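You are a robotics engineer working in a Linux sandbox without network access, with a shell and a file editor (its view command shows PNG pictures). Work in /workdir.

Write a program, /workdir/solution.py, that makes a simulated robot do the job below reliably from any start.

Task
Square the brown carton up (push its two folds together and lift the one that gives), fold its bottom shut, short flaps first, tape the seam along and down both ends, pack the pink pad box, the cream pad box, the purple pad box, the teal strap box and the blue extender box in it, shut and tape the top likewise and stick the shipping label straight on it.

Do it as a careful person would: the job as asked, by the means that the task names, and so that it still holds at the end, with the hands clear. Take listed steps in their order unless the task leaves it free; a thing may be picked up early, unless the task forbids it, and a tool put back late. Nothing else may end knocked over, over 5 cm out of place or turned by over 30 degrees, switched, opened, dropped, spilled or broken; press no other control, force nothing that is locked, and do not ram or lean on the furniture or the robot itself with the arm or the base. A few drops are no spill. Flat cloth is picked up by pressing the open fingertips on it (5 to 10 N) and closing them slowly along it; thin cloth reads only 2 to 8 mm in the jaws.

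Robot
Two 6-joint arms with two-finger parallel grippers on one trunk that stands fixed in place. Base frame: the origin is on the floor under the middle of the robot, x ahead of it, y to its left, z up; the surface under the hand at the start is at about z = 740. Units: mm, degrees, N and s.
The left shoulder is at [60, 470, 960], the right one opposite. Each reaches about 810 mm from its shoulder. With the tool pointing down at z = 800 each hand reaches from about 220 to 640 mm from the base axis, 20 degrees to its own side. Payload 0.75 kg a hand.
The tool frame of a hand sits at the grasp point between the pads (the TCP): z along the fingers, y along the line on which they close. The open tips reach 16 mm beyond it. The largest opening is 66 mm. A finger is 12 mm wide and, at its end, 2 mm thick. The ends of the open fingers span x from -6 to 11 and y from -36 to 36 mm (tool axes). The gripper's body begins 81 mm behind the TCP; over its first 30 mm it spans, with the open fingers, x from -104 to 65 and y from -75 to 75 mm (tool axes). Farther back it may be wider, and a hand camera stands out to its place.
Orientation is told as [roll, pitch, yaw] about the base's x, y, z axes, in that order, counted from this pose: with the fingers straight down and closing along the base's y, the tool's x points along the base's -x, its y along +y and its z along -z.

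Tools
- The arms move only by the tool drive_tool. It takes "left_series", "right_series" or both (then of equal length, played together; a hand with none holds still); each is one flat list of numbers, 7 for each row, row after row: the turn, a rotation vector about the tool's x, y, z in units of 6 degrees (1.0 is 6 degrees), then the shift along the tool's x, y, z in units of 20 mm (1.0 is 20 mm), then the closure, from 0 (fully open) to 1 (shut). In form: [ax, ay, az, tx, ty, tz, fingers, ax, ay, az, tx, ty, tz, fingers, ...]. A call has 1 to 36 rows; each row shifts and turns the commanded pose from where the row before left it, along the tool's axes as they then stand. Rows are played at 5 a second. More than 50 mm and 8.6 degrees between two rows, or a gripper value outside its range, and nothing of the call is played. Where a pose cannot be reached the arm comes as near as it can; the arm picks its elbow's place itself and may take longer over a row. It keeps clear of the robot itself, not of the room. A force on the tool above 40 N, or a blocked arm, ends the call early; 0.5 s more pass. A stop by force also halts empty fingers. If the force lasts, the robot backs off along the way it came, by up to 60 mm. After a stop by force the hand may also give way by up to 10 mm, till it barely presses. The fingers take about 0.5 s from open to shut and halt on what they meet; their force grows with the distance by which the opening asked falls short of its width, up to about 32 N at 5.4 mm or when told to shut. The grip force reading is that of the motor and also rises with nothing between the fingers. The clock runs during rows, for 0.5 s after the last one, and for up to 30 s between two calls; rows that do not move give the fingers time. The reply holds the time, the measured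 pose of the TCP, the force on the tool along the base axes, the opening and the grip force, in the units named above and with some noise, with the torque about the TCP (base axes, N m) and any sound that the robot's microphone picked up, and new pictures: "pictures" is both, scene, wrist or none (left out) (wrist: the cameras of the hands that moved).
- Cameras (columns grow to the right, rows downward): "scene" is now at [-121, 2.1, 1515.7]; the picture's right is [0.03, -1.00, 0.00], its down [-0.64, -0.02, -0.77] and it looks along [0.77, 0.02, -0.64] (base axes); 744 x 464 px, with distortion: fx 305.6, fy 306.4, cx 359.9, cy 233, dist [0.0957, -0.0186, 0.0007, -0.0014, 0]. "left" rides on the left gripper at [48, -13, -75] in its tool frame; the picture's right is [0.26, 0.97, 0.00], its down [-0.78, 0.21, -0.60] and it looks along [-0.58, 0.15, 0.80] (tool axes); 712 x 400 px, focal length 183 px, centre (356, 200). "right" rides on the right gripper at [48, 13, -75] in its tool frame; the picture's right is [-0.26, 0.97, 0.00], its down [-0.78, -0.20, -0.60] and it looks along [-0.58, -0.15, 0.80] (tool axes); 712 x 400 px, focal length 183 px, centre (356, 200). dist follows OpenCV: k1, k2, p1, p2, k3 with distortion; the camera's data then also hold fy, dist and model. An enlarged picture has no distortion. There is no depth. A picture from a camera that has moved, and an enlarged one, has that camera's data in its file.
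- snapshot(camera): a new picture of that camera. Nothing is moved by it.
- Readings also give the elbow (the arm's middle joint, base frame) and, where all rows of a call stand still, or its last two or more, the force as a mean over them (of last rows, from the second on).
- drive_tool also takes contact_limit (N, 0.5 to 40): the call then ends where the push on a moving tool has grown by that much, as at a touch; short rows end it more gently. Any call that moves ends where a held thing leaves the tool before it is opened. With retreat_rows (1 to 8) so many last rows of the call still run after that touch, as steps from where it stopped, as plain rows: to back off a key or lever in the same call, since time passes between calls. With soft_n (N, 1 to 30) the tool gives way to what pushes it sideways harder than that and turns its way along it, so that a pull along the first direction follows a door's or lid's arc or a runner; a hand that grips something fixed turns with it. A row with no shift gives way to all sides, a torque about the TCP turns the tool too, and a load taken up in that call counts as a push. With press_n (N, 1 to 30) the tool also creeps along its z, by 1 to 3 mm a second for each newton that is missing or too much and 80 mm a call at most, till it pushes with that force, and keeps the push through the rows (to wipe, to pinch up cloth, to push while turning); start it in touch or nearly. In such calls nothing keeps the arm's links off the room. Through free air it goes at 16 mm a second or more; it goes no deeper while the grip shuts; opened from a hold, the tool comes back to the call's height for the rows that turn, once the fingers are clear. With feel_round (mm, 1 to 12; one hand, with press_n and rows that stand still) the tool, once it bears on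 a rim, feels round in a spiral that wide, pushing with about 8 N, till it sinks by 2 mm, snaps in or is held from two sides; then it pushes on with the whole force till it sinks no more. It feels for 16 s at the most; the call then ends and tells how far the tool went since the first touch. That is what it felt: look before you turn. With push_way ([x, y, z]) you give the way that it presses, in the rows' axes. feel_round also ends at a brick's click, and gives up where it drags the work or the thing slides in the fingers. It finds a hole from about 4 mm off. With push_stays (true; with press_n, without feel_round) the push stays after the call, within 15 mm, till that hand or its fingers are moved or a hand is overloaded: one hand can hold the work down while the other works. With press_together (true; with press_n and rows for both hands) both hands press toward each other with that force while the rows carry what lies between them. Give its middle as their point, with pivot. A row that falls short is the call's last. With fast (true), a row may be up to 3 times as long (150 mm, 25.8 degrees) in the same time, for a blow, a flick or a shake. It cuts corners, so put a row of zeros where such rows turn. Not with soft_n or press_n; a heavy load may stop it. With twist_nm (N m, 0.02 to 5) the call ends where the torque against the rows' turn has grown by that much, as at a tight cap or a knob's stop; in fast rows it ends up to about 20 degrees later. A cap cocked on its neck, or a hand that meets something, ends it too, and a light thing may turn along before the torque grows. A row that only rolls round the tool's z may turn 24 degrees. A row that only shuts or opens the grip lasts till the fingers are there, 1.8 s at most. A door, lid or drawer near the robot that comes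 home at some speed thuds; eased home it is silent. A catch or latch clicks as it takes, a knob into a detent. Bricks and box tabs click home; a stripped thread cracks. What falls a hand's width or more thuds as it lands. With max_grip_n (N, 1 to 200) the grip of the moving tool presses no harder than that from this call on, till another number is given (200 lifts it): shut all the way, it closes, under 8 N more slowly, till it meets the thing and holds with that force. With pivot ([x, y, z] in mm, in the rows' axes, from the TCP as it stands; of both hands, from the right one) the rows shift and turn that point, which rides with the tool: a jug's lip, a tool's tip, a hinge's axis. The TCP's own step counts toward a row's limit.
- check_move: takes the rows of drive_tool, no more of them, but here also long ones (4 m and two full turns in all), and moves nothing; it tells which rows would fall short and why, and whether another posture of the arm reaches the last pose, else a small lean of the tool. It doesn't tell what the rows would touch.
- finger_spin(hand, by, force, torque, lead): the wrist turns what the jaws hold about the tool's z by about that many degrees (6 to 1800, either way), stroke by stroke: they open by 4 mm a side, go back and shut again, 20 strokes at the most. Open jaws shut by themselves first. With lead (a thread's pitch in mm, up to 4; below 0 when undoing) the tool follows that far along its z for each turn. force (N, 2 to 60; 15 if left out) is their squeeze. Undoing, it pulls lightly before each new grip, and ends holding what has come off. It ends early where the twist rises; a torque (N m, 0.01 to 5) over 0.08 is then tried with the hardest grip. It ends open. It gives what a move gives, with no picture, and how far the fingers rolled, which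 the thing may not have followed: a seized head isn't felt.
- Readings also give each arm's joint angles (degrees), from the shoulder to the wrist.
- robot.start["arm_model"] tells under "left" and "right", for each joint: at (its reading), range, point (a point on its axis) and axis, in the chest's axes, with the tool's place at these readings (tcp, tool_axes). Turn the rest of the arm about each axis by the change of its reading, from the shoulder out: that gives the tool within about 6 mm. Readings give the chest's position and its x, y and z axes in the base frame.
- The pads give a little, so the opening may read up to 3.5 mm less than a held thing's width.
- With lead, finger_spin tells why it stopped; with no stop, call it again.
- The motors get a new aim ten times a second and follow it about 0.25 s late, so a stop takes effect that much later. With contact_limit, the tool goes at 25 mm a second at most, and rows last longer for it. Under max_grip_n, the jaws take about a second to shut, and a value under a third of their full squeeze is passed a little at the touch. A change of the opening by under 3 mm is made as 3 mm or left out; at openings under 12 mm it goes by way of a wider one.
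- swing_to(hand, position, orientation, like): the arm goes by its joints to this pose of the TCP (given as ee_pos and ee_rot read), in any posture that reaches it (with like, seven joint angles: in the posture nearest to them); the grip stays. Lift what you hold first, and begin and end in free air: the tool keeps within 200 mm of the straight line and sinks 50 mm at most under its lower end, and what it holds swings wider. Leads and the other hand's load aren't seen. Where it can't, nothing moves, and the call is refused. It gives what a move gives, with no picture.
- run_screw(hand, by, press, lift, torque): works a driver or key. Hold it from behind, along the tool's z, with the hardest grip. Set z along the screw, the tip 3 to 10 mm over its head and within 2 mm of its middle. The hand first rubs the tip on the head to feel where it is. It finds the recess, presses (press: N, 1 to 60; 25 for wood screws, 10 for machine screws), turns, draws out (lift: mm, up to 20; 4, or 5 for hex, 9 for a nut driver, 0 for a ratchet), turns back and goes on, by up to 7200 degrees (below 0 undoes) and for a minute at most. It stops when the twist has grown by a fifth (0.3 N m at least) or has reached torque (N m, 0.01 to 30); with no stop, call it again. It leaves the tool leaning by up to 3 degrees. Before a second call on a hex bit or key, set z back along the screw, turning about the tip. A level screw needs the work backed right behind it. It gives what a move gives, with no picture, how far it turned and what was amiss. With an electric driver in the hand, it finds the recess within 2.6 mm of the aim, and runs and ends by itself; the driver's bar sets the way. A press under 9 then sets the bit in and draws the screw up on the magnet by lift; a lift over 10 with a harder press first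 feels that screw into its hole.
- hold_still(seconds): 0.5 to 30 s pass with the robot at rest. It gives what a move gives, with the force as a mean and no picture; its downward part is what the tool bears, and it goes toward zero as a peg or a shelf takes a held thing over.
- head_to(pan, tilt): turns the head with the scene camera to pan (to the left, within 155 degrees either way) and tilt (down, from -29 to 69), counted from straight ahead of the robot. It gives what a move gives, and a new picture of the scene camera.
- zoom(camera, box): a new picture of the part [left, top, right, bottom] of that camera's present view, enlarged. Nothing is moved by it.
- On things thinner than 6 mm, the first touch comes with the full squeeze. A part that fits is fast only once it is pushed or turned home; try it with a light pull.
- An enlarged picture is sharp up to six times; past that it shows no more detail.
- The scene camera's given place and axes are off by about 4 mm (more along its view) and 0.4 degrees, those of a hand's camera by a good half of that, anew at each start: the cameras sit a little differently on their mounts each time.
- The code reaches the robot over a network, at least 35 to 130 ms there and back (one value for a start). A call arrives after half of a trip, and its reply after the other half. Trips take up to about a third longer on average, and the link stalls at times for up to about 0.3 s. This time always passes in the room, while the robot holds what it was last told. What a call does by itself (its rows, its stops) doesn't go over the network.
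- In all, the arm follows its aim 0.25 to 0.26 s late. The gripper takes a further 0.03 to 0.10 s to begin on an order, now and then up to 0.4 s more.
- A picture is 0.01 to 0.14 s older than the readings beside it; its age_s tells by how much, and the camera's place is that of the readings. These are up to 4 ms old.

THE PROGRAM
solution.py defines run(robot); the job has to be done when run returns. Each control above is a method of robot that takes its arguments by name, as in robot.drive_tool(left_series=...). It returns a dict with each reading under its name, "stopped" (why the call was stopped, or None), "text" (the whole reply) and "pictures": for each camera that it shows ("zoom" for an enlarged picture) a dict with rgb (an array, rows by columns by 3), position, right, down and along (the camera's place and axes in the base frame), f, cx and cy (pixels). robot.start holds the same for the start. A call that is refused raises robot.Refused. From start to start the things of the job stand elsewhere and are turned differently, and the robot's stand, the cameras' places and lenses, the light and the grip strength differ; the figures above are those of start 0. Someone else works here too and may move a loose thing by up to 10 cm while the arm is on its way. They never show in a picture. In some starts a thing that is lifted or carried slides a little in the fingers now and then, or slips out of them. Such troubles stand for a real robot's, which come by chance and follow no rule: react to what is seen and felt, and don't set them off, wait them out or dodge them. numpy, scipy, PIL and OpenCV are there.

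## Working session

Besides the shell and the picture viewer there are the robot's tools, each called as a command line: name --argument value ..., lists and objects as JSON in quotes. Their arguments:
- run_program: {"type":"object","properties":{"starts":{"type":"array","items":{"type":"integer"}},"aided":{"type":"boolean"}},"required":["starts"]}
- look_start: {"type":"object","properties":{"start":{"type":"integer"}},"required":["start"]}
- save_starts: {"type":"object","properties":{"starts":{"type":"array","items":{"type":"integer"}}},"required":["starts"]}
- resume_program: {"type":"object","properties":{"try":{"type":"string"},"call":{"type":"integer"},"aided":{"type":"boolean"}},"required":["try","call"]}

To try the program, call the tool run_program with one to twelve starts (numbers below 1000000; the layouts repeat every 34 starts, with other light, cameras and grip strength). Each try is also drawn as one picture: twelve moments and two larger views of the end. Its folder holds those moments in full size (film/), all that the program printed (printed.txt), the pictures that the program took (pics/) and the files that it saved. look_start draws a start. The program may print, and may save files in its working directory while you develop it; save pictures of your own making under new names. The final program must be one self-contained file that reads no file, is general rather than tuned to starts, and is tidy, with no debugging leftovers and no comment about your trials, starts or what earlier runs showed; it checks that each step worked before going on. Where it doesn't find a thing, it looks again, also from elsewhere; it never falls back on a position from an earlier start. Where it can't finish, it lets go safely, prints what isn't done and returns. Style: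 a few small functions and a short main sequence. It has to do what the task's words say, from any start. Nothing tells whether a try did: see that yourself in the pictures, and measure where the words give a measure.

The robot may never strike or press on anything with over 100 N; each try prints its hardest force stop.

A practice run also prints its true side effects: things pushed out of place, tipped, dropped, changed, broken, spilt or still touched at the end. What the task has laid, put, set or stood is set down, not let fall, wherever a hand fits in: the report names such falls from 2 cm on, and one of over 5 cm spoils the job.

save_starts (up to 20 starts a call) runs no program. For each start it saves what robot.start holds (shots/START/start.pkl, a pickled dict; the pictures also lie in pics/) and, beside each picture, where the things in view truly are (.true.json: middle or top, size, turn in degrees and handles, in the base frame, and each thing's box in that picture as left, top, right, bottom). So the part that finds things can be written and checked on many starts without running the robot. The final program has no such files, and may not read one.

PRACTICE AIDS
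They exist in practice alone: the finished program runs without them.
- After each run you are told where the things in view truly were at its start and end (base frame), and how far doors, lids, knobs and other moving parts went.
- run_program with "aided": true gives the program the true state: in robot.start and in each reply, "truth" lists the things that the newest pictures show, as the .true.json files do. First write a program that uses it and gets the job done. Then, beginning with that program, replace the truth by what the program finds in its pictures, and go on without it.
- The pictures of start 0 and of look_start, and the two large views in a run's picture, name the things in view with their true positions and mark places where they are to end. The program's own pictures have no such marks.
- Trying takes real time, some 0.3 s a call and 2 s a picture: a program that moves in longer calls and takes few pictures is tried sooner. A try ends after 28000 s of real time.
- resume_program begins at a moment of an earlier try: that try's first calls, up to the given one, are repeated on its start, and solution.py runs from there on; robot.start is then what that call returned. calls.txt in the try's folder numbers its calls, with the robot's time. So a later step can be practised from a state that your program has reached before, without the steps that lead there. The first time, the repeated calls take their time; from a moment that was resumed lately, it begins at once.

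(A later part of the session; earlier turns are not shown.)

```bash
cd /workdir && cat dev/vision.py dev/steps.py dev/dbg.py dev/build.py
```

```text
def card_mask(view):
    """Where a picture shows bare brown card."""
    light, warm, green = tints(view.colour)
    return (light > 0.22) & (warm > 0.3) & (warm < 1.0) & (green > -0.03) & (green < 0.2)


def blobs(mask, least=40):
    """The outlines of a mask's patches in pixels, largest first."""
    mask = cv2.morphologyEx(mask.astype(np.uint8), cv2.MORPH_OPEN, np.ones((3, 3), np.uint8))
    found = cv2.findContours(mask, cv2.RETR_EXTERNAL, cv2.CHAIN_APPROX_NONE)[0]
    return [c[:, 0].astype(float) for c in sorted(found, key=cv2.contourArea, reverse=True) if cv2.contourArea(c) >= least]


def rectangle(points):
    """Middle, heading of the long side, length and width of the least rectangle round some points."""
    middle, (a, b), angle = cv2.minAreaRect(points[:, :2].astype(np.float32))
    return np.array(middle), wrap(angle + (90 if b > a else 0), 180), max(a, b), min(a, b)


class Target:
    """How a kind of thing stands out in a picture: where it is, where it may be hidden, and a signal for its edges."""

    def __init__(self, view, mask, signal, hidden=None):
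        self.view = view
        hidden = tints(view.colour)[0] < 0.2 if hidden is None else hidden
        self.layers = np.dstack([mask, hidden, signal]).astype(np.float32)


def card_target(view):
    return Target(view, card_mask(view), view.colour[..., 0] - view.colour[..., 2])


def outline(view, solids, spacing=7):
    """Points on the outline of some convex solids, as blends of two corners, with outward normals."""
    corners, first = np.vstack(solids), np.cumsum([0] + [len(s) for s in solids])
    pixels = np.clip(view.project(corners), -3000, 3000)
    cover = np.zeros(view.rgb.shape[:2], np.uint8)
    rows = []
    for a, b in zip(first, first[1:]):
        hull = a + cv2.convexHull(pixels[a:b].astype(np.float32), returnPoints=False)[:, 0]
        cv2.fillConvexPoly(cover, np.round(pixels[hull] * 16).astype(np.int32), 1, shift=4)
        for i, j in zip(hull, np.roll(hull, -1)):
            side = pixels[j] - pixels[i]
            count = int(min(norm(side), 1500) / spacing)
            rows += [(i, j, (k + 0.5) / count, side[1] / norm(side), -side[0] / norm(side)) for k in range(count)]
    rows = np.reshape(rows, (-1, 5))
    blend = np.zeros((len(rows), len(corners)))
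    blend[np.arange(len(rows)), rows[:, 0].astype(int)] = 1 - rows[:, 2]
    blend[np.arange(len(rows)), rows[:, 1].astype(int)] = rows[:, 2]
    if not len(rows):
        return blend, rows[:, 3:]
    beyond = view.project(blend @ corners)[:, None] + rows[:, None, 3:] * vec(2, 5)[:, None]
    free = view.sample(cover.astype(np.float32), beyond).max(1) < 0.5
    return blend[free], rows[free, 3:]


def find_edges(target, solids, reach):
    """Matches the solids' outline with the thing's edges in the picture, within reach pixels."""
    blend, normals = outline(target.view, solids)
    if not len(blend):
        return blend, normals, normals, 0
    pixels = target.view.project(blend @ np.vstack(solids))
    steps = np.arange(-reach - 4, reach + 4.1, 0.5)
    mask, hidden, signal = np.moveaxis(target.view.sample(target.layers, pixels[:, None] + normals[:, None] * steps[:, None]), -1, 0)
    fall = np.nan_to_num(signal[:, 6:-10] - signal[:, 10:-6])
    plain = (mask[:, :-16] > 0.5) & (mask[:, 16:] < 0.5) & (hidden[:, 16:] < 0.5)
    score = np.where(plain, fall, 0) / (1 + (steps[8:-8] / reach) ** 2)
    best = score[:, 1:-1].argmax(1) + 1
    a, b, c = (fall[np.arange(len(best)), best + k] for k in (-1, 0, 1))
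    offset = steps[8 + best] + 0.25 * np.clip((a - c) / np.minimum(a - 2 * b + c, -1e-6), -2, 2)
    good = score.max(1) > 0.02
    in_sight = good | (hidden[:, len(steps) // 2 + 8] < 0.5)
    return blend[good], normals[good], (pixels + normals * offset[:, None])[good], in_sight.sum()


def fit(targets, shape, start, spread, reaches=(25, 12, 6, 4), prepare=None, expected=None):
    """Adjusts the parameters of shape (a list of convex solids) till its outline lies on the edges seen.

    spread tells how far each may be from what is expected. Returns them, and the share of the
    outline in sight that then matches, for each picture.
    """
    values, spread = np.array(start, float), np.array(spread, float)
    expected = values.copy() if expected is None else expected

    def misses(values):
        if prepare:
            prepare(values)
        corners = np.vstack(shape(values))
        return [((t.view.project(blend @ corners) - seen) * normals).sum(1) for t, (blend, normals, seen, _) in zip(targets, edges)]

    for reach in reaches:
        if prepare:
            prepare(values)
        edges = [find_edges(t, shape(values), reach) for t in targets]
        for _ in range(3):
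            miss = np.concatenate(misses(values))
            slopes = np.column_stack([(np.concatenate(misses(values + d)) - miss) * 100 for d in np.diag(spread / 100)])
            scale = reach / 5
            weight = 0.3 / (scale**2 + miss**2)
            values += spread * np.linalg.solve((slopes.T * weight) @ slopes + np.eye(len(values)),
                                               -(slopes.T * weight) @ miss - (values - expected) / spread)
    return values, [(np.abs(m) < 2.5).sum() / max(e[3], 12) for m, e in zip(misses(values), edges)]


# ---------------------------------------------------------------- calibration

def placed(solids, x, y, yaw, z=TABLE):
    R = turn(Z, yaw)
    return [s @ R.T + vec(x, y, z) for s in solids]


def flat_carton():
    """The upper faces of the flat carton. x runs from fold to fold, the raised one ahead."""
    def sheet(x0, x1, half, z0, z1):
        return np.array([(x, y, z) for x, z in ((x0, z0), (x1, z1)) for y in (-half, half)], float)
    return [sheet(-206, -35, 47, 7.5, 13.5), sheet(-202.5, -38, 133.5, 7.5, 13.5), sheet(-35, 206, 51, 13.5, 13.5),
            sheet(-32, 202.5, 137, 13.5, 13.5), sheet(-202.5, 32, 137, 3.5, 3.5), sheet(38, 202.5, 133.5, 3.5, 9.5)]


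def park(rig, *arms):
    for arm in arms or rig.arms.values():
        side = np.sign(SHOULDER[arm.hand][1])
        rig.swing(arm, vec(220, 400 * side, 1090), turn(Z, -20 * side) @ DOWN)


def find_flat_carton(rig):
    """x, y and heading of the flat carton, and the enlarged picture that shows it."""
    view = rig.look_ahead()
    mask = card_mask(view) & (tints(view.colour)[0] > 0.5)
    for blob in blobs(mask, 1500):
        middle, yaw, length, width = rectangle(view.onto(blob, TABLE + 10))
        if abs(length - 412) < 50 and abs(width - 276) < 60:
            guess = [*middle, wrap(yaw + 90, 180) - 90]
            target = card_target(rig.zoom(np.vstack(placed(flat_carton(), *guess))))
            place, match = fit([target], lambda v: placed(flat_carton(), *v), guess, [20, 20, 4], (45, 25, 12, 6))
            return place, target
    raise Failed("the flat carton was not found")


def survey_poses(arm, middle):
    """Four unlike postures from which a hand's camera sees a place on the table."""
    out = (middle - SHOULDER[arm.hand]) * vec(1, 1, 0)
    ahead, side = unit(out), np.cross(Z, unit(out))
    for back, aside, height, twist in ((30, 0, 270, 0), (50, 120, 240, 50), (140, 0, 340, 0), (50, -110, 240, -50)):
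        p = middle - (back + 0.85 * max(0, norm(out) - 560)) * ahead + aside * side + height * Z
        yield p, aim(middle - p, side) @ turn(Z, twist) @ turn(Y, 10)


def calibrate(rig):
    """Finds the joints' zero errors and the cameras' mounting errors from many views of the flat carton."""
    place, target = find_flat_carton(rig)
    targets = [target]
    for arm in rig.arms.values():
        for pose in survey_poses(arm, vec(*place[:2], TABLE)):
            rig.swing(arm, *pose)
            targets.append(card_target(rig.snap(arm.hand)))
        park(rig, arm)
    parts = {"scene": slice(3, 9), "left": slice(9, 24), "right": slice(24, 39)}

    def prepare(values):
        for t in targets:
            t.view.place(values[parts[t.view.camera]])

    arm_spread = [2, 0.7, 0.7, 3, 2, 3, 3, 3, 1.5, 0.25, 0.25, 0.25, 2, 2, 2]
    values, match = fit(targets, lambda v: placed(flat_carton(), *v[:3]), [*place] + [0] * 36,
                        [20, 20, 3, 0.4, 0.4, 0.4, 4, 4, 6] + 2 * arm_spread, (45, 30, 20, 12, 6, 4, 3), prepare)
    rig.scene_errors, rig.left.errors, rig.right.errors = (values[part] for part in parts.values())
    rig.scene.place(rig.scene_errors)
    for arm in rig.arms.values():
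        arm.goal = arm.pose
    return values[:3], match


# ---------------------------------------------------------------- handling the carton

LONG, WIDE, DEEP, FLAP = 123.5, 88.5, 50.5, 86.5  # the carton's outer half sizes, and a flap's length


def tip(p, R, *closure):
    """The pose that puts the fingertips at p."""
    return (p - 16 * R[:, 2], R, *closure)


def clasp(arm, middle, R, swing, gap):
    """Open fingertips on this hand's end wall. R's x runs to the right end; swing leans the hand from straight down toward R's y."""
    inward = R[:, 0] * (1 if arm.hand == "left" else -1)
    along = R @ vec(0, sin(swing), -cos(swing))
    z, x = sin(83) * inward + cos(83) * along, sin(83) * along - cos(83) * inward
    return tip(middle - (LONG + 2 + gap) * inward, aim(z, np.cross(z, x)), OPEN)


def fork(arm, rim, R, side, inset, across, height, twist=0.0, tilt=22.0):
    """An open hand that reaches in, nearly level, over its end of the carton.

    It has the near (side -1) or the far (side 1) long flap between its fingers. The inner finger is inset
    from the end, across from the seam toward that flap and height over the rim; twist raises the outer finger.
    """
    end = -1 if arm.hand == "left" else 1
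    R, side = R @ turn(Z, 90 + 90 * end), -end * side
    level = turn(Y, tilt) @ turn(X, side * twist)
    inner = vec(inset - LONG, side * across, height + 8)
    return tip(rim + R @ (inner + 33 * side * level[:, 1]), R @ aim(level[:, 0], level[:, 1]), OPEN)


def opening(mm):
    return 1 - mm / 66


def own_end(arm, R):
    """The carton's axes as this hand sees them, with x running inward from its end."""
    return R if arm.hand == "left" else R @ turn(Z, 180)


def short_flap(arm, rim, R, angle):
    """Shut fingertips that have pushed this hand's short flap in by that angle."""
    R, lean = own_end(arm, R), np.interp(angle, [0, 90, 130], [45, 40, 30])
    touch = vec(3.5 - LONG, 20 if arm.hand == 'left' else -20, -4) + turn(Y, angle) @ vec(-6, 0, 55)
    return tip(rim + R @ touch, R @ aim(vec(sin(lean), 0, -cos(lean)), Y), SHUT)


def long_flap(arm, rim, R, angle, inset, height, tilt, *closure):
    """Fingertips on both faces of a long flap (the left hand's is the near one) that is turned in by angle."""
    R, flap = own_end(arm, R), turn(X, -angle)
    p = vec(inset - LONG, 3.5 - WIDE, 0) + flap @ vec(0, -1.75, height)
    return tip(rim + R @ p, R @ flap @ aim(vec(cos(tilt), 0, -sin(tilt)), Y), *closure)


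def far_flap(rim, R, angle, press=0.0):
    """The right hand's shut fingertips on the middle of the far flap, which they have pushed in by angle."""
    touch = vec(0, WIDE - 3.5, -press) + turn(X, angle) @ vec(0, 8, 58)
    return tip(rim + R @ touch, R @ aim(vec(-sin(40), 0, -cos(40)), -Y), SHUT)


def near_flap(rim, R, angle, press=0.0, inset=55.0):
    """The left hand's open fingers, nearly level. One has pushed the near flap in by angle; at 90 they span the seam."""
    touch = vec(inset - LONG, 36.5 - WIDE, 8 - press) + turn(X, -angle) @ vec(0, -3.5, 52)
    return tip(rim + R @ touch, R @ aim(vec(cos(22), 0, -sin(22)), Y), OPEN)


ROLLER, ROLLER_RADIUS = vec(105, -61, 0), 12.5  # from the middle of the roll, with x along the handle to the nose
GUN_GRIP = vec(-102, -25.5, -6), aim(vec(sin(35), 0, -cos(35)), Y)


def gun_on(rim, R, along, height, lean, grip=GUN_GRIP):
    """The hand's pose when the gun's roller is at this place on the seam's plane, the handle leaning back by lean."""
    axes = R @ turn(Y, lean) @ np.column_stack([-Z, X, -Y])
    return rim + R @ vec(along, 0, height) + axes @ (grip[0] - ROLLER), axes @ grip[1]
import json, time, pickle
np.set_printoptions(precision=1,suppress=True,linewidth=200)
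class DRig(Rig):
    def __init__(s,robot):
        s.n=0; s.truth={}; s.seen=[]; s.reply=robot.start; s.note(robot.start); super().__init__(robot)
    def note(s,r):
        if 'truth' in r: s.seen=[t['name'] for t in r['truth']]
        for t in r.get('truth',[]): s.truth[t['name']]=t
    def call(s,name,**kw):
        r=super().call(name,**kw); s.n+=1; s.note(r)
        if 'left_ee_pos' in r:
            s.reply=r
            extra=[l[:260] for l in r['text'].split('\n') if not l.startswith(('clock','left_','right_','chest','head pan','stops so far','left joints','right joints'))]
            if extra: print('  !',s.n,extra)
        return r
    def show(s,tag,*arms):
        print(f"[{s.n}] {tag}",*[f"{a.hand[0].upper()} p{a.pose[0]} e{a.pose[0]-a.goal[0]} er{rotvec(a.pose[1]@a.goal[1].T)} F{a.force.round()} w{a.width}" for a in arms or s.arms.values()])
    def carton(s,tag=''):
        T=s.truth; c=T.get('brown carton',{})
        print(f'[{s.n}]',tag,'C' if 'brown carton' in s.seen else 'C(old)',c.get('centre'),c.get('yaw'),c.get('tilt'),'in',T.get('brown carton inside',{}).get('top'),' '.join(f"{n[13:].replace(' flap','').replace('bottom','b').replace('top','t').replace(' ','.')}={T[n]['now']:.0f}" for n in sorted(s.seen) if 'now' in T[n]),*[T[n] for n in s.seen if 'tape' in n and 'gun' not in n])
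    def peek(s,P,half=250):
        return s.zoom([P+half*d for d in (Y,-Y)],margin=0)
def savepic(name,rgb): cv2.imwrite(name,np.ascontiguousarray(rgb[:,:,::-1]))
def checkpoint(g,name,**state):
    import copy
    d={k:v for k,v in g.__dict__.items() if k not in('robot','arms','left','right','scene','reply')}
    d['reply']={k:v for k,v in g.reply.items() if k!='pictures'}
    d['_arms']={h:dict(a.__dict__) for h,a in g.arms.items()}
    d['_scene']={k:v for k,v in g.scene.__dict__.items() if k not in('rgb','colour')}; d['_shape']=g.scene.rgb.shape
    pickle.dump((d,state),open(f'ck_{name}.pkl','wb')); open(f'ck_{name}.txt','w').write(f"{g.n} {g.reply['clock']}")
def restore(robot):
    import base64,zlib,io
    d,state=pickle.loads(zlib.decompress(base64.b64decode(CK)))
    g=DRig.__new__(DRig); g.__dict__.update(d); g.robot=robot
    g.arms={h:Arm(h) for h in HANDS}; g.left,g.right=g.arms.values()
    for h in HANDS: g.arms[h].trim=np.zeros(6); g.arms[h].__dict__.update(d['_arms'][h])
    g.scene=View.__new__(View); g.scene.__dict__.update(d['_scene']); g.scene.rgb=np.zeros(d['_shape'],np.uint8)
    return g,state
def ang(g):
    T=g.truth; c=T['brown carton']; return [(n[13:],T[n]['now']) for n in g.seen if n.endswith('wall')][:1], c['tilt'],c['centre'],c['yaw']
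def flaps(g): return ' '.join(f"{n[13:].replace(' flap','').replace('bottom','b').replace('top','t').replace(' ','.')}={g.truth[n]['now']:.0f}" for n in sorted(g.seen) if 'now' in g.truth[n])
def tapes(g): return [{k:v for k,v in g.truth[n].items() if k!='box'} for n in g.seen if 'tape' in n]
"""build.py exp.py [rundir ckname]"""
import sys,base64,zlib,os
parts=['core','vision']+[p for p in ('steps',) if os.path.exists(f'/workdir/dev/{p}.py')]+['dbg']
s=''.join(open(f'/workdir/dev/{p}.py').read() for p in parts)+'\n'+open('/workdir/dev/'+sys.argv[1]).read()
if len(sys.argv)>2:
    s+='\nCK="'+base64.b64encode(zlib.compress(open(f'/workdir/runs/{sys.argv[2]}/ck_{sys.argv[3]}.pkl','rb').read())).decode()+'"\n'
    print('resume at',open(f'/workdir/runs/{sys.argv[2]}/ck_{sys.argv[3]}.txt').read())
open('/workdir/solution.py','w').write(s); compile(s,'s','exec'); print(len(s))
```

```bash
cd /workdir && for f in e8 e9 e11 e16 e17; do echo "#### $f"; cat dev/$f.py; done; cat dev/see.sh dev/mont.py; ls runs; ls start0 start0/*; nproc; free -g
```

```text
#### e8
def ang(g):
    T=g.truth; c=T['brown carton']; return [(n[13:],T[n]['now']) for n in g.seen if n.endswith('wall')][:1], c['tilt'],c['centre'],c['yaw']
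def run(robot):
    g,st=restore(robot); L,Rt=g.left,g.right; place=st['place']
    C=vec(*place[:2],TABLE); u=turn(Z,place[2])@X; v=np.cross(Z,u)
    tl,tr=22,8
    RL=aim(-cos(tl)*Z+sin(tl)*u,v); RR=aim(-cos(tr)*Z-sin(tr)*u,-v)
    g.move({L:[tip(C-218*u+200*Z,RL),tip(C-218*u+20*Z,RL)],Rt:[(*tip(C+218*u-20*v+200*Z,RR),SHUT),tip(C+218*u-20*v+20*Z,RR)]}); g.peek(C,300)
    g.move({L:[tip(C-214*u+2*Z,RL)],Rt:[tip(C+216*u-20*v+5*Z,RR)]},step=10)
    g.settle({Rt:tip(C+216*u-20*v+5*Z,RR)})
    g.shift(Rt,-22*u,step=4); g.shift(Rt,-12*u,step=3)
    p0=Rt.pose[0]; push0=(p0-Rt.goal[0])@u; print('push',push0)
    def arc(th,push): return (p0+(170-push)*(cos(th)*u+sin(th)*Z)-170*(cos(2)*u+sin(2)*Z),RR)
    for a,b in ((3,10),(10,20),(20,35),(35,50)):
        g.play({Rt:[arc(t,np.interp(t,[8,25,40],[push0,4,0])) for t in np.arange(a,b,1 if a<10 else 2.5)]}); print(b,Rt.force,L.force,ang(g))
    g.peek(C+80*Z,300)
    checkpoint(g,'sq50',place=place,p0=p0)
    for t in (45,40,30,20,10):
        g.go(Rt,arc(t,0),step=6); print(t,Rt.force,ang(g))
    g.shift(Rt,20*u+10*Z); print(ang(g)); g.peek(C+80*Z,300)
#### e9
def run(robot):
    g,st=restore(robot); L,Rt=g.left,g.right; place=st['place']; p0=st['p0']
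    C=vec(*place[:2],TABLE); u=turn(Z,place[2])@X; v=np.cross(Z,u)
    g.scene=g.look_ahead()
    t0=L.goal[0]+16*L.goal[1][:,2]
    H=p0+16*aim(-cos(8)*Z-sin(8)*u,-v)[:,2]-170*(cos(2)*u+sin(2)*Z)
    def right(th,push,tr,sh,deep=0): 
        R=aim(-cos(tr)*Z-sin(tr)*u,-v); fl=-cos(tr-18)*Z-sin(tr-18)*u
        return tip(H+sh*u+(170-push)*(cos(th)*u+sin(th)*Z)+deep*fl,R)
    def left(t,sh,dz): return tip(t0+sh*u+dz*Z,aim(-cos(t)*Z+sin(t)*u,v))
    ks=np.linspace(0,1,20)
    g.play({L:[left(22+28*k,85*k,min(6,30*k)) for k in ks],Rt:[right(50+40*k,0,8-33*k,85*k,8*k) for k in ks]}); print(ang(g)); g.show('90')
    g.play({Rt:[right(90+8*k,12*k,-25,85,8) for k in ks[::4]]}); print(ang(g)); g.show('pressed'); g.peek(C+80*Z,300)
    g.shift(L,-50*u+120*Z); print(ang(g))
    for top in (120,135,150,165):
        g.play({Rt:[right(t,12,-25,85,8) for t in np.arange(98,top+.1,3)]}); print('top',top,Rt.force,ang(g))
        if top==150: g.peek(C+80*Z,300)
        g.play({Rt:[right(t,12,-25,85,8) for t in np.arange(top,97,-3)]}); print(98,Rt.force,ang(g))
        if top>=150:
            g.play({Rt:[right(t,p,-25,85,8) for t,p in ((95,6),(92,0),(88,-3),(84,-6),(80,-9))]}); print(80,Rt.force,ang(g))
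            if ang(g)[0][0][1]>83: break
            g.play({Rt:[right(t,p,-25,85,8) for t,p in ((82,-3),(84,3),(88,8),(92,12),(98,12))]}); print(98,Rt.force,ang(g))
    g.shift(Rt,50*u+50*Z); print(ang(g)); g.call('hold_still',seconds=10); print(ang(g))
    g.peek(C+80*Z,300)
    checkpoint(g,'sq',place=place)
#### e11
def run(robot):
    g,st=restore(robot); L,Rt=g.left,g.right
    M=vec(437,-145,TABLE+88.5); arms=(L,Rt)
    W=vec(400,-150,TABLE+137)
    def at(k,lift,gap=-12):
        rho=90*k; m=M+(W-M)*k; m[2]=TABLE+137*sin(rho)+88.5*cos(rho)+lift
        R=turn(Z,-95+20*k)
        return {a:clasp(a,m+R@turn(X,-rho)@vec(0,0,33),R,90-rho,gap) for a in arms}
    P=[at(0,8),at(0,16)]+[at(k,25) for k in np.linspace(0,1,19)]+[at(1,15)]
    ways={a:[at(0,0,25)[a]]+[p[a] for p in P] for a in arms}
    print([(ease(a.hand,ways[a],False),ease(a.hand,ways[a],True)) for a in arms])
    g.enter(ways); g.show('pre')
    g.move({a:[at(0,0)[a]] for a in arms},step=6); g.show('sq'); g.look_ahead(); g.peek(M,330); print(ang(g))
    g.play({a:[p[a] for p in P] for a in arms}); g.show('turned'); print(ang(g)); g.peek(W,330)
    g.play({a:[at(1,l)[a] for l in (10,6,3,0,-2)] for a in arms}); g.show('down'); print(ang(g))
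    g.move({a:[at(1,-2,8)[a],at(1,10,30)[a]] for a in arms},step=5)
    g.leave(*arms); g.peek(W,330); print(ang(g),flaps(g))
    checkpoint(g,'up',W=W)
#### e16
def run(robot):
    g,st=restore(robot); L,Rt=g.left,g.right; arms=(L,Rt)
    rim=vec(402,-150,TABLE+137+50); R=turn(Z,-73); M=rim
    def st(t,pic=True):
        g.show(t); print('   ',flaps(g),ang(g)[1:])
        if pic: g.peek(M,250)
    S=lambda a,t: short_flap(a,rim,R,t)
    F=lambda *p: long_flap(L,rim,R,*p)
    low=(40,0,45)
    ways={a:[S(a,t) for t in (-25,0,45,110)] for a in arms}
    ways[L]+=[F(0,40,110,45),F(0,*low),F(50,*low)]+[near_flap(rim,R,t) for t in (0,90)]
    ways[Rt]+=[far_flap(rim,R,t) for t in (-20,45,90)]
    print([(round(ease(a.hand,ways[a],False)),round(ease(a.hand,ways[a],True))) for a in arms])
    g.enter(ways); g.look_ahead()
    g.play({a:[S(a,t) for t in np.arange(-20,105,8)] for a in arms}); g.call('hold_still',seconds=4)
    g.go(L,S(L,30),(S(L,30)[0]+70*Z,S(L,30)[1],OPEN),F(0,40,110,45),F(0,40,50,45),step=20)
    g.go(L,F(0,40,50,45,opening(16)),F(0,*low),step=8)
    g.settle({L:F(0,*low)[:2]}); st('down',0)
    g.grip(L,SHUT)
    g.go(L,*[F(t,*low) for t in np.linspace(0,50,11)]); st('50')
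    over=far_flap(rim,R,-20)
    g.go(Rt,(Rt.goal[0]+130*Z,Rt.goal[1]),(over[0]+60*Z,over[1]),over,step=25)
    g.go(Rt,*[far_flap(rim,R,t) for t in np.arange(-15,46,6)]); st('far45',0)
    g.go(Rt,*[far_flap(rim,R,t) for t in np.arange(48,91,6)],far_flap(rim,R,90,18),step=6); st('far')
    g.go(L,F(40,*low),F(30,*low)); g.grip(L,opening(20))
    g.go(L,F(30,-25,30,45),near_flap(rim,R,0,0,-25),near_flap(rim,R,0),step=15); st('round')
    g.go(L,*[near_flap(rim,R,t) for t in np.arange(0,91,6)],near_flap(rim,R,90,14),step=6); st('near')
    g.shift(Rt,60*Z); g.leave(Rt); st('held')
    checkpoint(g,'held',rim=rim,R=R)
#### e17
def run(robot):
    g,st=restore(robot); L,Rt=g.left,g.right
    rim=vec(369,-151,TABLE+137+54); R=turn(Z,-83)
    A=turn(Z,10); O=vec(444,-455,769)+A@vec(37,7,0)
    pick=(O+A@GUN_GRIP[0],A@GUN_GRIP[1],OPEN)
    G=lambda *p: gun_on(rim,R,*p)
    up=(pick[0]+150*Z,pick[1])
    way=[(pick[0]+60*Z,pick[1],OPEN),pick,up,G(LONG+80,30,15),G(LONG,-40,15),G(0,12,15),G(-LONG-60,12,25)]
    print(ease('right',way,False),ease('right',way,True),[inverse('right',*w[:2],True) for w in way])
    g.enter({Rt:way}); g.look_ahead(); g.go(Rt,pick,step=15); g.settle(Rt); g.show('at',Rt)
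    def gun(t):
        T=g.truth['red tape gun']; p,Q=Rt.pose
        print(t,'F',Rt.force,'T',g.reply['right_torque'],'e',p-Rt.goal[0],rotvec(Q@Rt.goal[1].T),'w',Rt.width,'rel',Q.T@(np.array(T['centre'])-p),Q.T@(np.array(T['handles'][0])-p),'gun' if 'red tape gun' in g.seen else 'OLD')
    gun('open'); g.grip(Rt,SHUT); gun('shut'); g.peek(O,200)
    g.go(Rt,up,step=15); gun('up'); g.peek(O+150*Z,200)
    g.go(Rt,way[3],step=25); gun('vertical'); g.peek(rim+150*R[:,0]+50*Z,250)
    checkpoint(g,'gun',rim=rim,R=R)
    g.go(Rt,G(LONG+30,-40,15),step=15); g.settle(Rt); gun('before'); g.snap('right')
    g.go(Rt,G(LONG+4,-40,15),step=5); gun('press'); print(ang(g)[1:],tapes(g)); g.peek(rim+120*R[:,0],150)
    g.go(Rt,G(LONG+4,0,15),step=5); gun('rise'); print(ang(g)[1:],tapes(g)); g.peek(rim+120*R[:,0],150)
    g.go(Rt,G(LONG-3,5,15),G(LONG-60,3,15),step=5); gun('top'); print(ang(g)[1:],tapes(g)); g.peek(rim+120*R[:,0],150)
    g.go(Rt,G(-20,3,15),step=10); gun('mid'); print(ang(g)[1:],tapes(g)); g.peek(rim,200)
    checkpoint(g,'mid',rim=rim,R=R)
#!/bin/bash
# see.sh N [cols] [dir]: montage of the last N pictures of the newest run
d=${3:-$(ls -dt /workdir/runs/* | head -1)}
python3 /workdir/dev/mont.py /workdir/view/a.png ${2:-3} $(ls $d/pics/*.png | tail -$1)
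echo $d
import sys
from PIL import Image, ImageDraw
out=sys.argv[1]; cols=int(sys.argv[2]); fs=sys.argv[3:]
ims=[Image.open(f).convert('RGB') for f in fs]
w=max(i.width for i in ims); h=max(i.height for i in ims)
sc=min(1,1600/(w*cols))
w2,h2=int(w*sc),int(h*sc)
W=Image.new('RGB',(w2*cols,h2*((len(ims)+cols-1)//cols)))
for k,(f,i) in enumerate(zip(fs,ims)):
    i=i.resize((int(i.width*sc),int(i.height*sc)),Image.LANCZOS); ImageDraw.Draw(i).text((2,2),f.split('/')[-1],fill=(255,255,0))
    W.paste(i,((k%cols)*w2,(k//cols)*h2))
W.save(out)
002_start1
004_start0
005_start0
006_start6
007_start6
008_start6
009_start21
009_start6
009_start8
010_start6
011_start3
011_start6
012_start6
013_start6
014_start6
015_start6
016_start6
017_start6
018_start6
019_start6
020_start6
021_start6
022_start6
023_start6
024_start6
025_start6
026_start6
027_start6
028_start6
029_start6
030_start6
031_start6
032_start6
033_start6
034_start6
035_start6
036_start6
start0:
pics

start0/pics:
000_left.json
000_left.png
000_right.json
000_right.png
000_scene.json
000_scene.png
2
               total        used        free      shared  buff/cache   available
Mem:               3           0           3           0           0           3
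Swap:              0           0           0
```

View /workdir/start0/pics/000_scene.png

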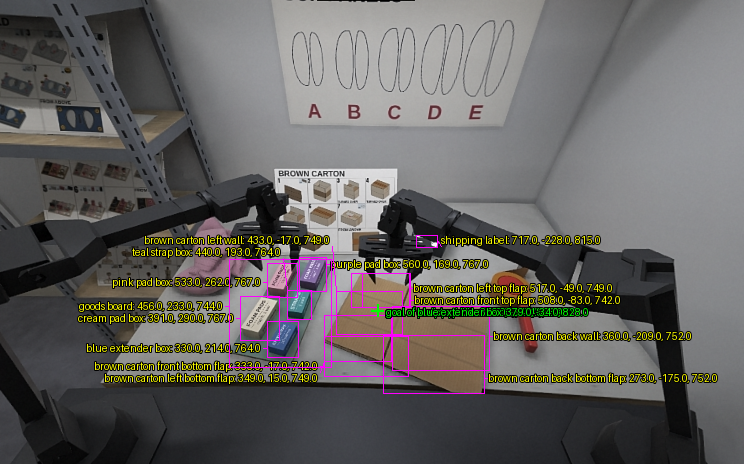

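```bash
cd /workdir && ls runs/018_start6 runs/018_start6/pics runs/036_start6 runs/036_start6/pics runs/036_start6/film; cat runs/036_start6/printed.txt | cut -c1-330; ls view
```

```text
runs/018_start6:
calls.txt
film
film.png
pics
printed.txt
solution.py
v27.pkl
v30.pkl
v33.pkl
v36.pkl
v39.pkl
v42.pkl

runs/018_start6/pics:
028_scene.json
028_scene.png
029_zoom.json
029_zoom.png
031_right.json
031_right.png
032_zoom.json
032_zoom.png
035_right.json
035_right.png
036_zoom.json
036_zoom.png
038_right.json
038_right.png
039_zoom.json
039_zoom.png
041_right.json
041_right.png
042_zoom.json
042_zoom.png
045_right.json
045_right.png
046_zoom.json
046_zoom.png
048_right.json
048_right.png
049_zoom.json
049_zoom.png

runs/036_start6:
calls.txt
ck_gun.pkl
ck_gun.txt
ck_mid.pkl
ck_mid.txt
film
film.png
pics
printed.txt
solution.py

runs/036_start6/film:
00_111s.png
01_119s.png
02_126s.png
03_134s.png
04_143s.png
05_154s.png
06_154s.png
07_165s.png
08_175s.png
09_188s.png
10_199s.png
11_202s.png

runs/036_start6/pics:
120_zoom.json
120_zoom.png
123_scene.json
123_scene.png
129_zoom.json
129_zoom.png
131_zoom.json
131_zoom.png
134_zoom.json
134_zoom.png
136_right.json
136_right.png
138_zoom.json
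138_zoom.png
140_zoom.json
140_zoom.png
143_zoom.json
143_zoom.png
145_zoom.json
145_zoom.png
-295.63308524127945 -296.65288127164604 [array([ -9.3,   3.7, 149.8, -57.7, -13. ,  41. ]), array([ -9.3,  19.9, 149.6, -26.3, -25.3,   8.1]), array([  -9.3,  -15.1,  144. , -147.5,  -20.7,  133.2]), array([  -5.6,  -31.8,  118.8, -151.4,  -42.6,  -16.9]), array([ 18.4, -31. , 131.7, 177.6, -23. ,  21. ]), array([ 47.7, -21.1, 1
[96] at R p[ 383.5 -484.5  763.2] e[0.3 0.  0.2] er[0.  0.1 0. ] F[ 1.  0. -7.] w66.0
open F [ 0.8  0.2 -7. ] T [-0.09, 0.19, 0.04] e [0.3 0.  0.2] [0.  0.1 0. ] w 66.0 rel [-53.1  19.2  30. ] [ 23.4   2.2 -23.5] gun
shut F [ 3.4  1.4 -2.1] T [-0.14, 0.5, -0.07] e [ 0.1 -1.3  0.6] [-0.3 -0.1  0.3] w 21.6 rel [-53.5  21.1  30.7] [ 23.2   3.6 -23. ] gun
up F [  1.8   1.1 -13.9] T [-0.19, 0.13, -0.14] e [-3.5 -0.1 -4.4] [-0.1  0.8  0.3] w 21.6 rel [-53.2  20.9  32.1] [ 22.6   3.3 -23. ] gun
  ! 101 ['right hand out of reach, approached as far as the arm can: row 21 (row 21: joint 6 at its end (1 is at the shoulder); short by 4.0 mm and 4.0 degrees)']
vertical F [ -8.1  -1.3 -10.5] T [0.04, -0.31, -0.13] e [0. 0. 0.] [0. 0. 0.] w 21.6 rel [-60.9  15.4  31.1] [ 15.4  -1.  -23.4] gun
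  ! 103 ['right hand out of reach, approached as far as the arm can: row 2 (row 2: joint 6 at its end (1 is at the shoulder); short by 8.0 mm and 2.0 degrees)']
before F [-2.3 -2.4 -1.3] T [0.02, 0.03, 0.01] e [0. 0. 0.] [0. 0. 0.] w 21.6 rel [-60.4  15.7  30.8] [ 14.9  -0.8 -23.6] gun
press F [ 0.3 -5.8  2.1] T [-0.55, 0.35, -0.05] e [ 1.4 -0.6  3.9] [-1.8 -1.2  0.4] w 21.6 rel [-61.1  15.9  30.7] [ 14.8  -2.9 -23.4] gun
(90, [279.0, -161.0, 876.0], -83.0) [{'name': 'red tape gun', 'centre': [394.0, -366.0, 1016.0], 'size': [307.0, 125.0, 58.0], 'yaw': 91.0, 'tilt': 91, 'foot_top_z': [852.0, 1180.0], 'handles': [[392.0, -369.0, 1111.0]]}]
rise F [  3.8  -2.1 -11.6] T [-0.41, -0.33, 0.07] e [0.7 1.  2.7] [-1.6 -1.1  0.5] w 21.6 rel [-60.5  15.8  31.3] [ 15.3  -3.3 -22.8] gun
(90, [279.0, -161.0, 876.0], -83.0) [{'name': 'red tape gun', 'centre': [394.0, -364.0, 1055.0], 'size': [307.0, 125.0, 58.0], 'yaw': 91.0, 'tilt': 91, 'foot_top_z': [892.0, 1219.0], 'handles': [[392.0, -367.0, 1150.0]]}]
  ! 109 ['heard: rip']
top F [ -5.4 -13.3   0.7] T [-1.03, -0.24, -0.03] e [ 2.8 -7.9 16.6] [-3.4 -3.6  0.7] w 23.2 rel [-59.7  24.   29.1] [ 14.4  -6.7 -21.9] gun
(90, [278.0, -144.0, 876.0], -83.0) [{'name': 'red tape gun', 'centre': [391.0, -320.0, 1072.0], 'size': [307.0, 125.0, 58.0], 'yaw': 55.0, 'tilt': 92, 'foot_top_z': [915.0, 1229.0], 'handles': [[385.0, -308.0, 1166.0]]}]
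  ! 111 ['stopped in row 9 (right hand): the arm was blocked; the commanded pose is now the measured one']
mid F [4.6 6.4 2. ] T [-0.62, 0.02, -0.2] e [0. 0. 0.] [0. 0. 0.] w 25.8 rel [-57.4  32.8  24.1] [ 15.7  -8.9 -20.3] gun
(90, [275.0, -123.0, 876.0], -84.0) [{'name': 'red tape gun', 'centre': [391.0, -272.0, 1078.0], 'size': [307.0, 125.0, 58.0], 'yaw': -87.0, 'tilt': 87, 'foot_top_z': [915.0, 1241.0], 'handles': [[385.0, -239.0, 1167.0]]}]
a.png
sheet0.png
sheet1.png
sheet2.png
```

```bash
cd /workdir && python3 dev/mont.py view/a.png 2 runs/018_start6/pics/{029,032,036,039,042,046}_zoom.png && python3 dev/mont.py view/b.png 2 runs/036_start6/pics/{134,138,140,143,145}_zoom.png runs/036_start6/film/11_202s.png
```

```text
(no output)
```

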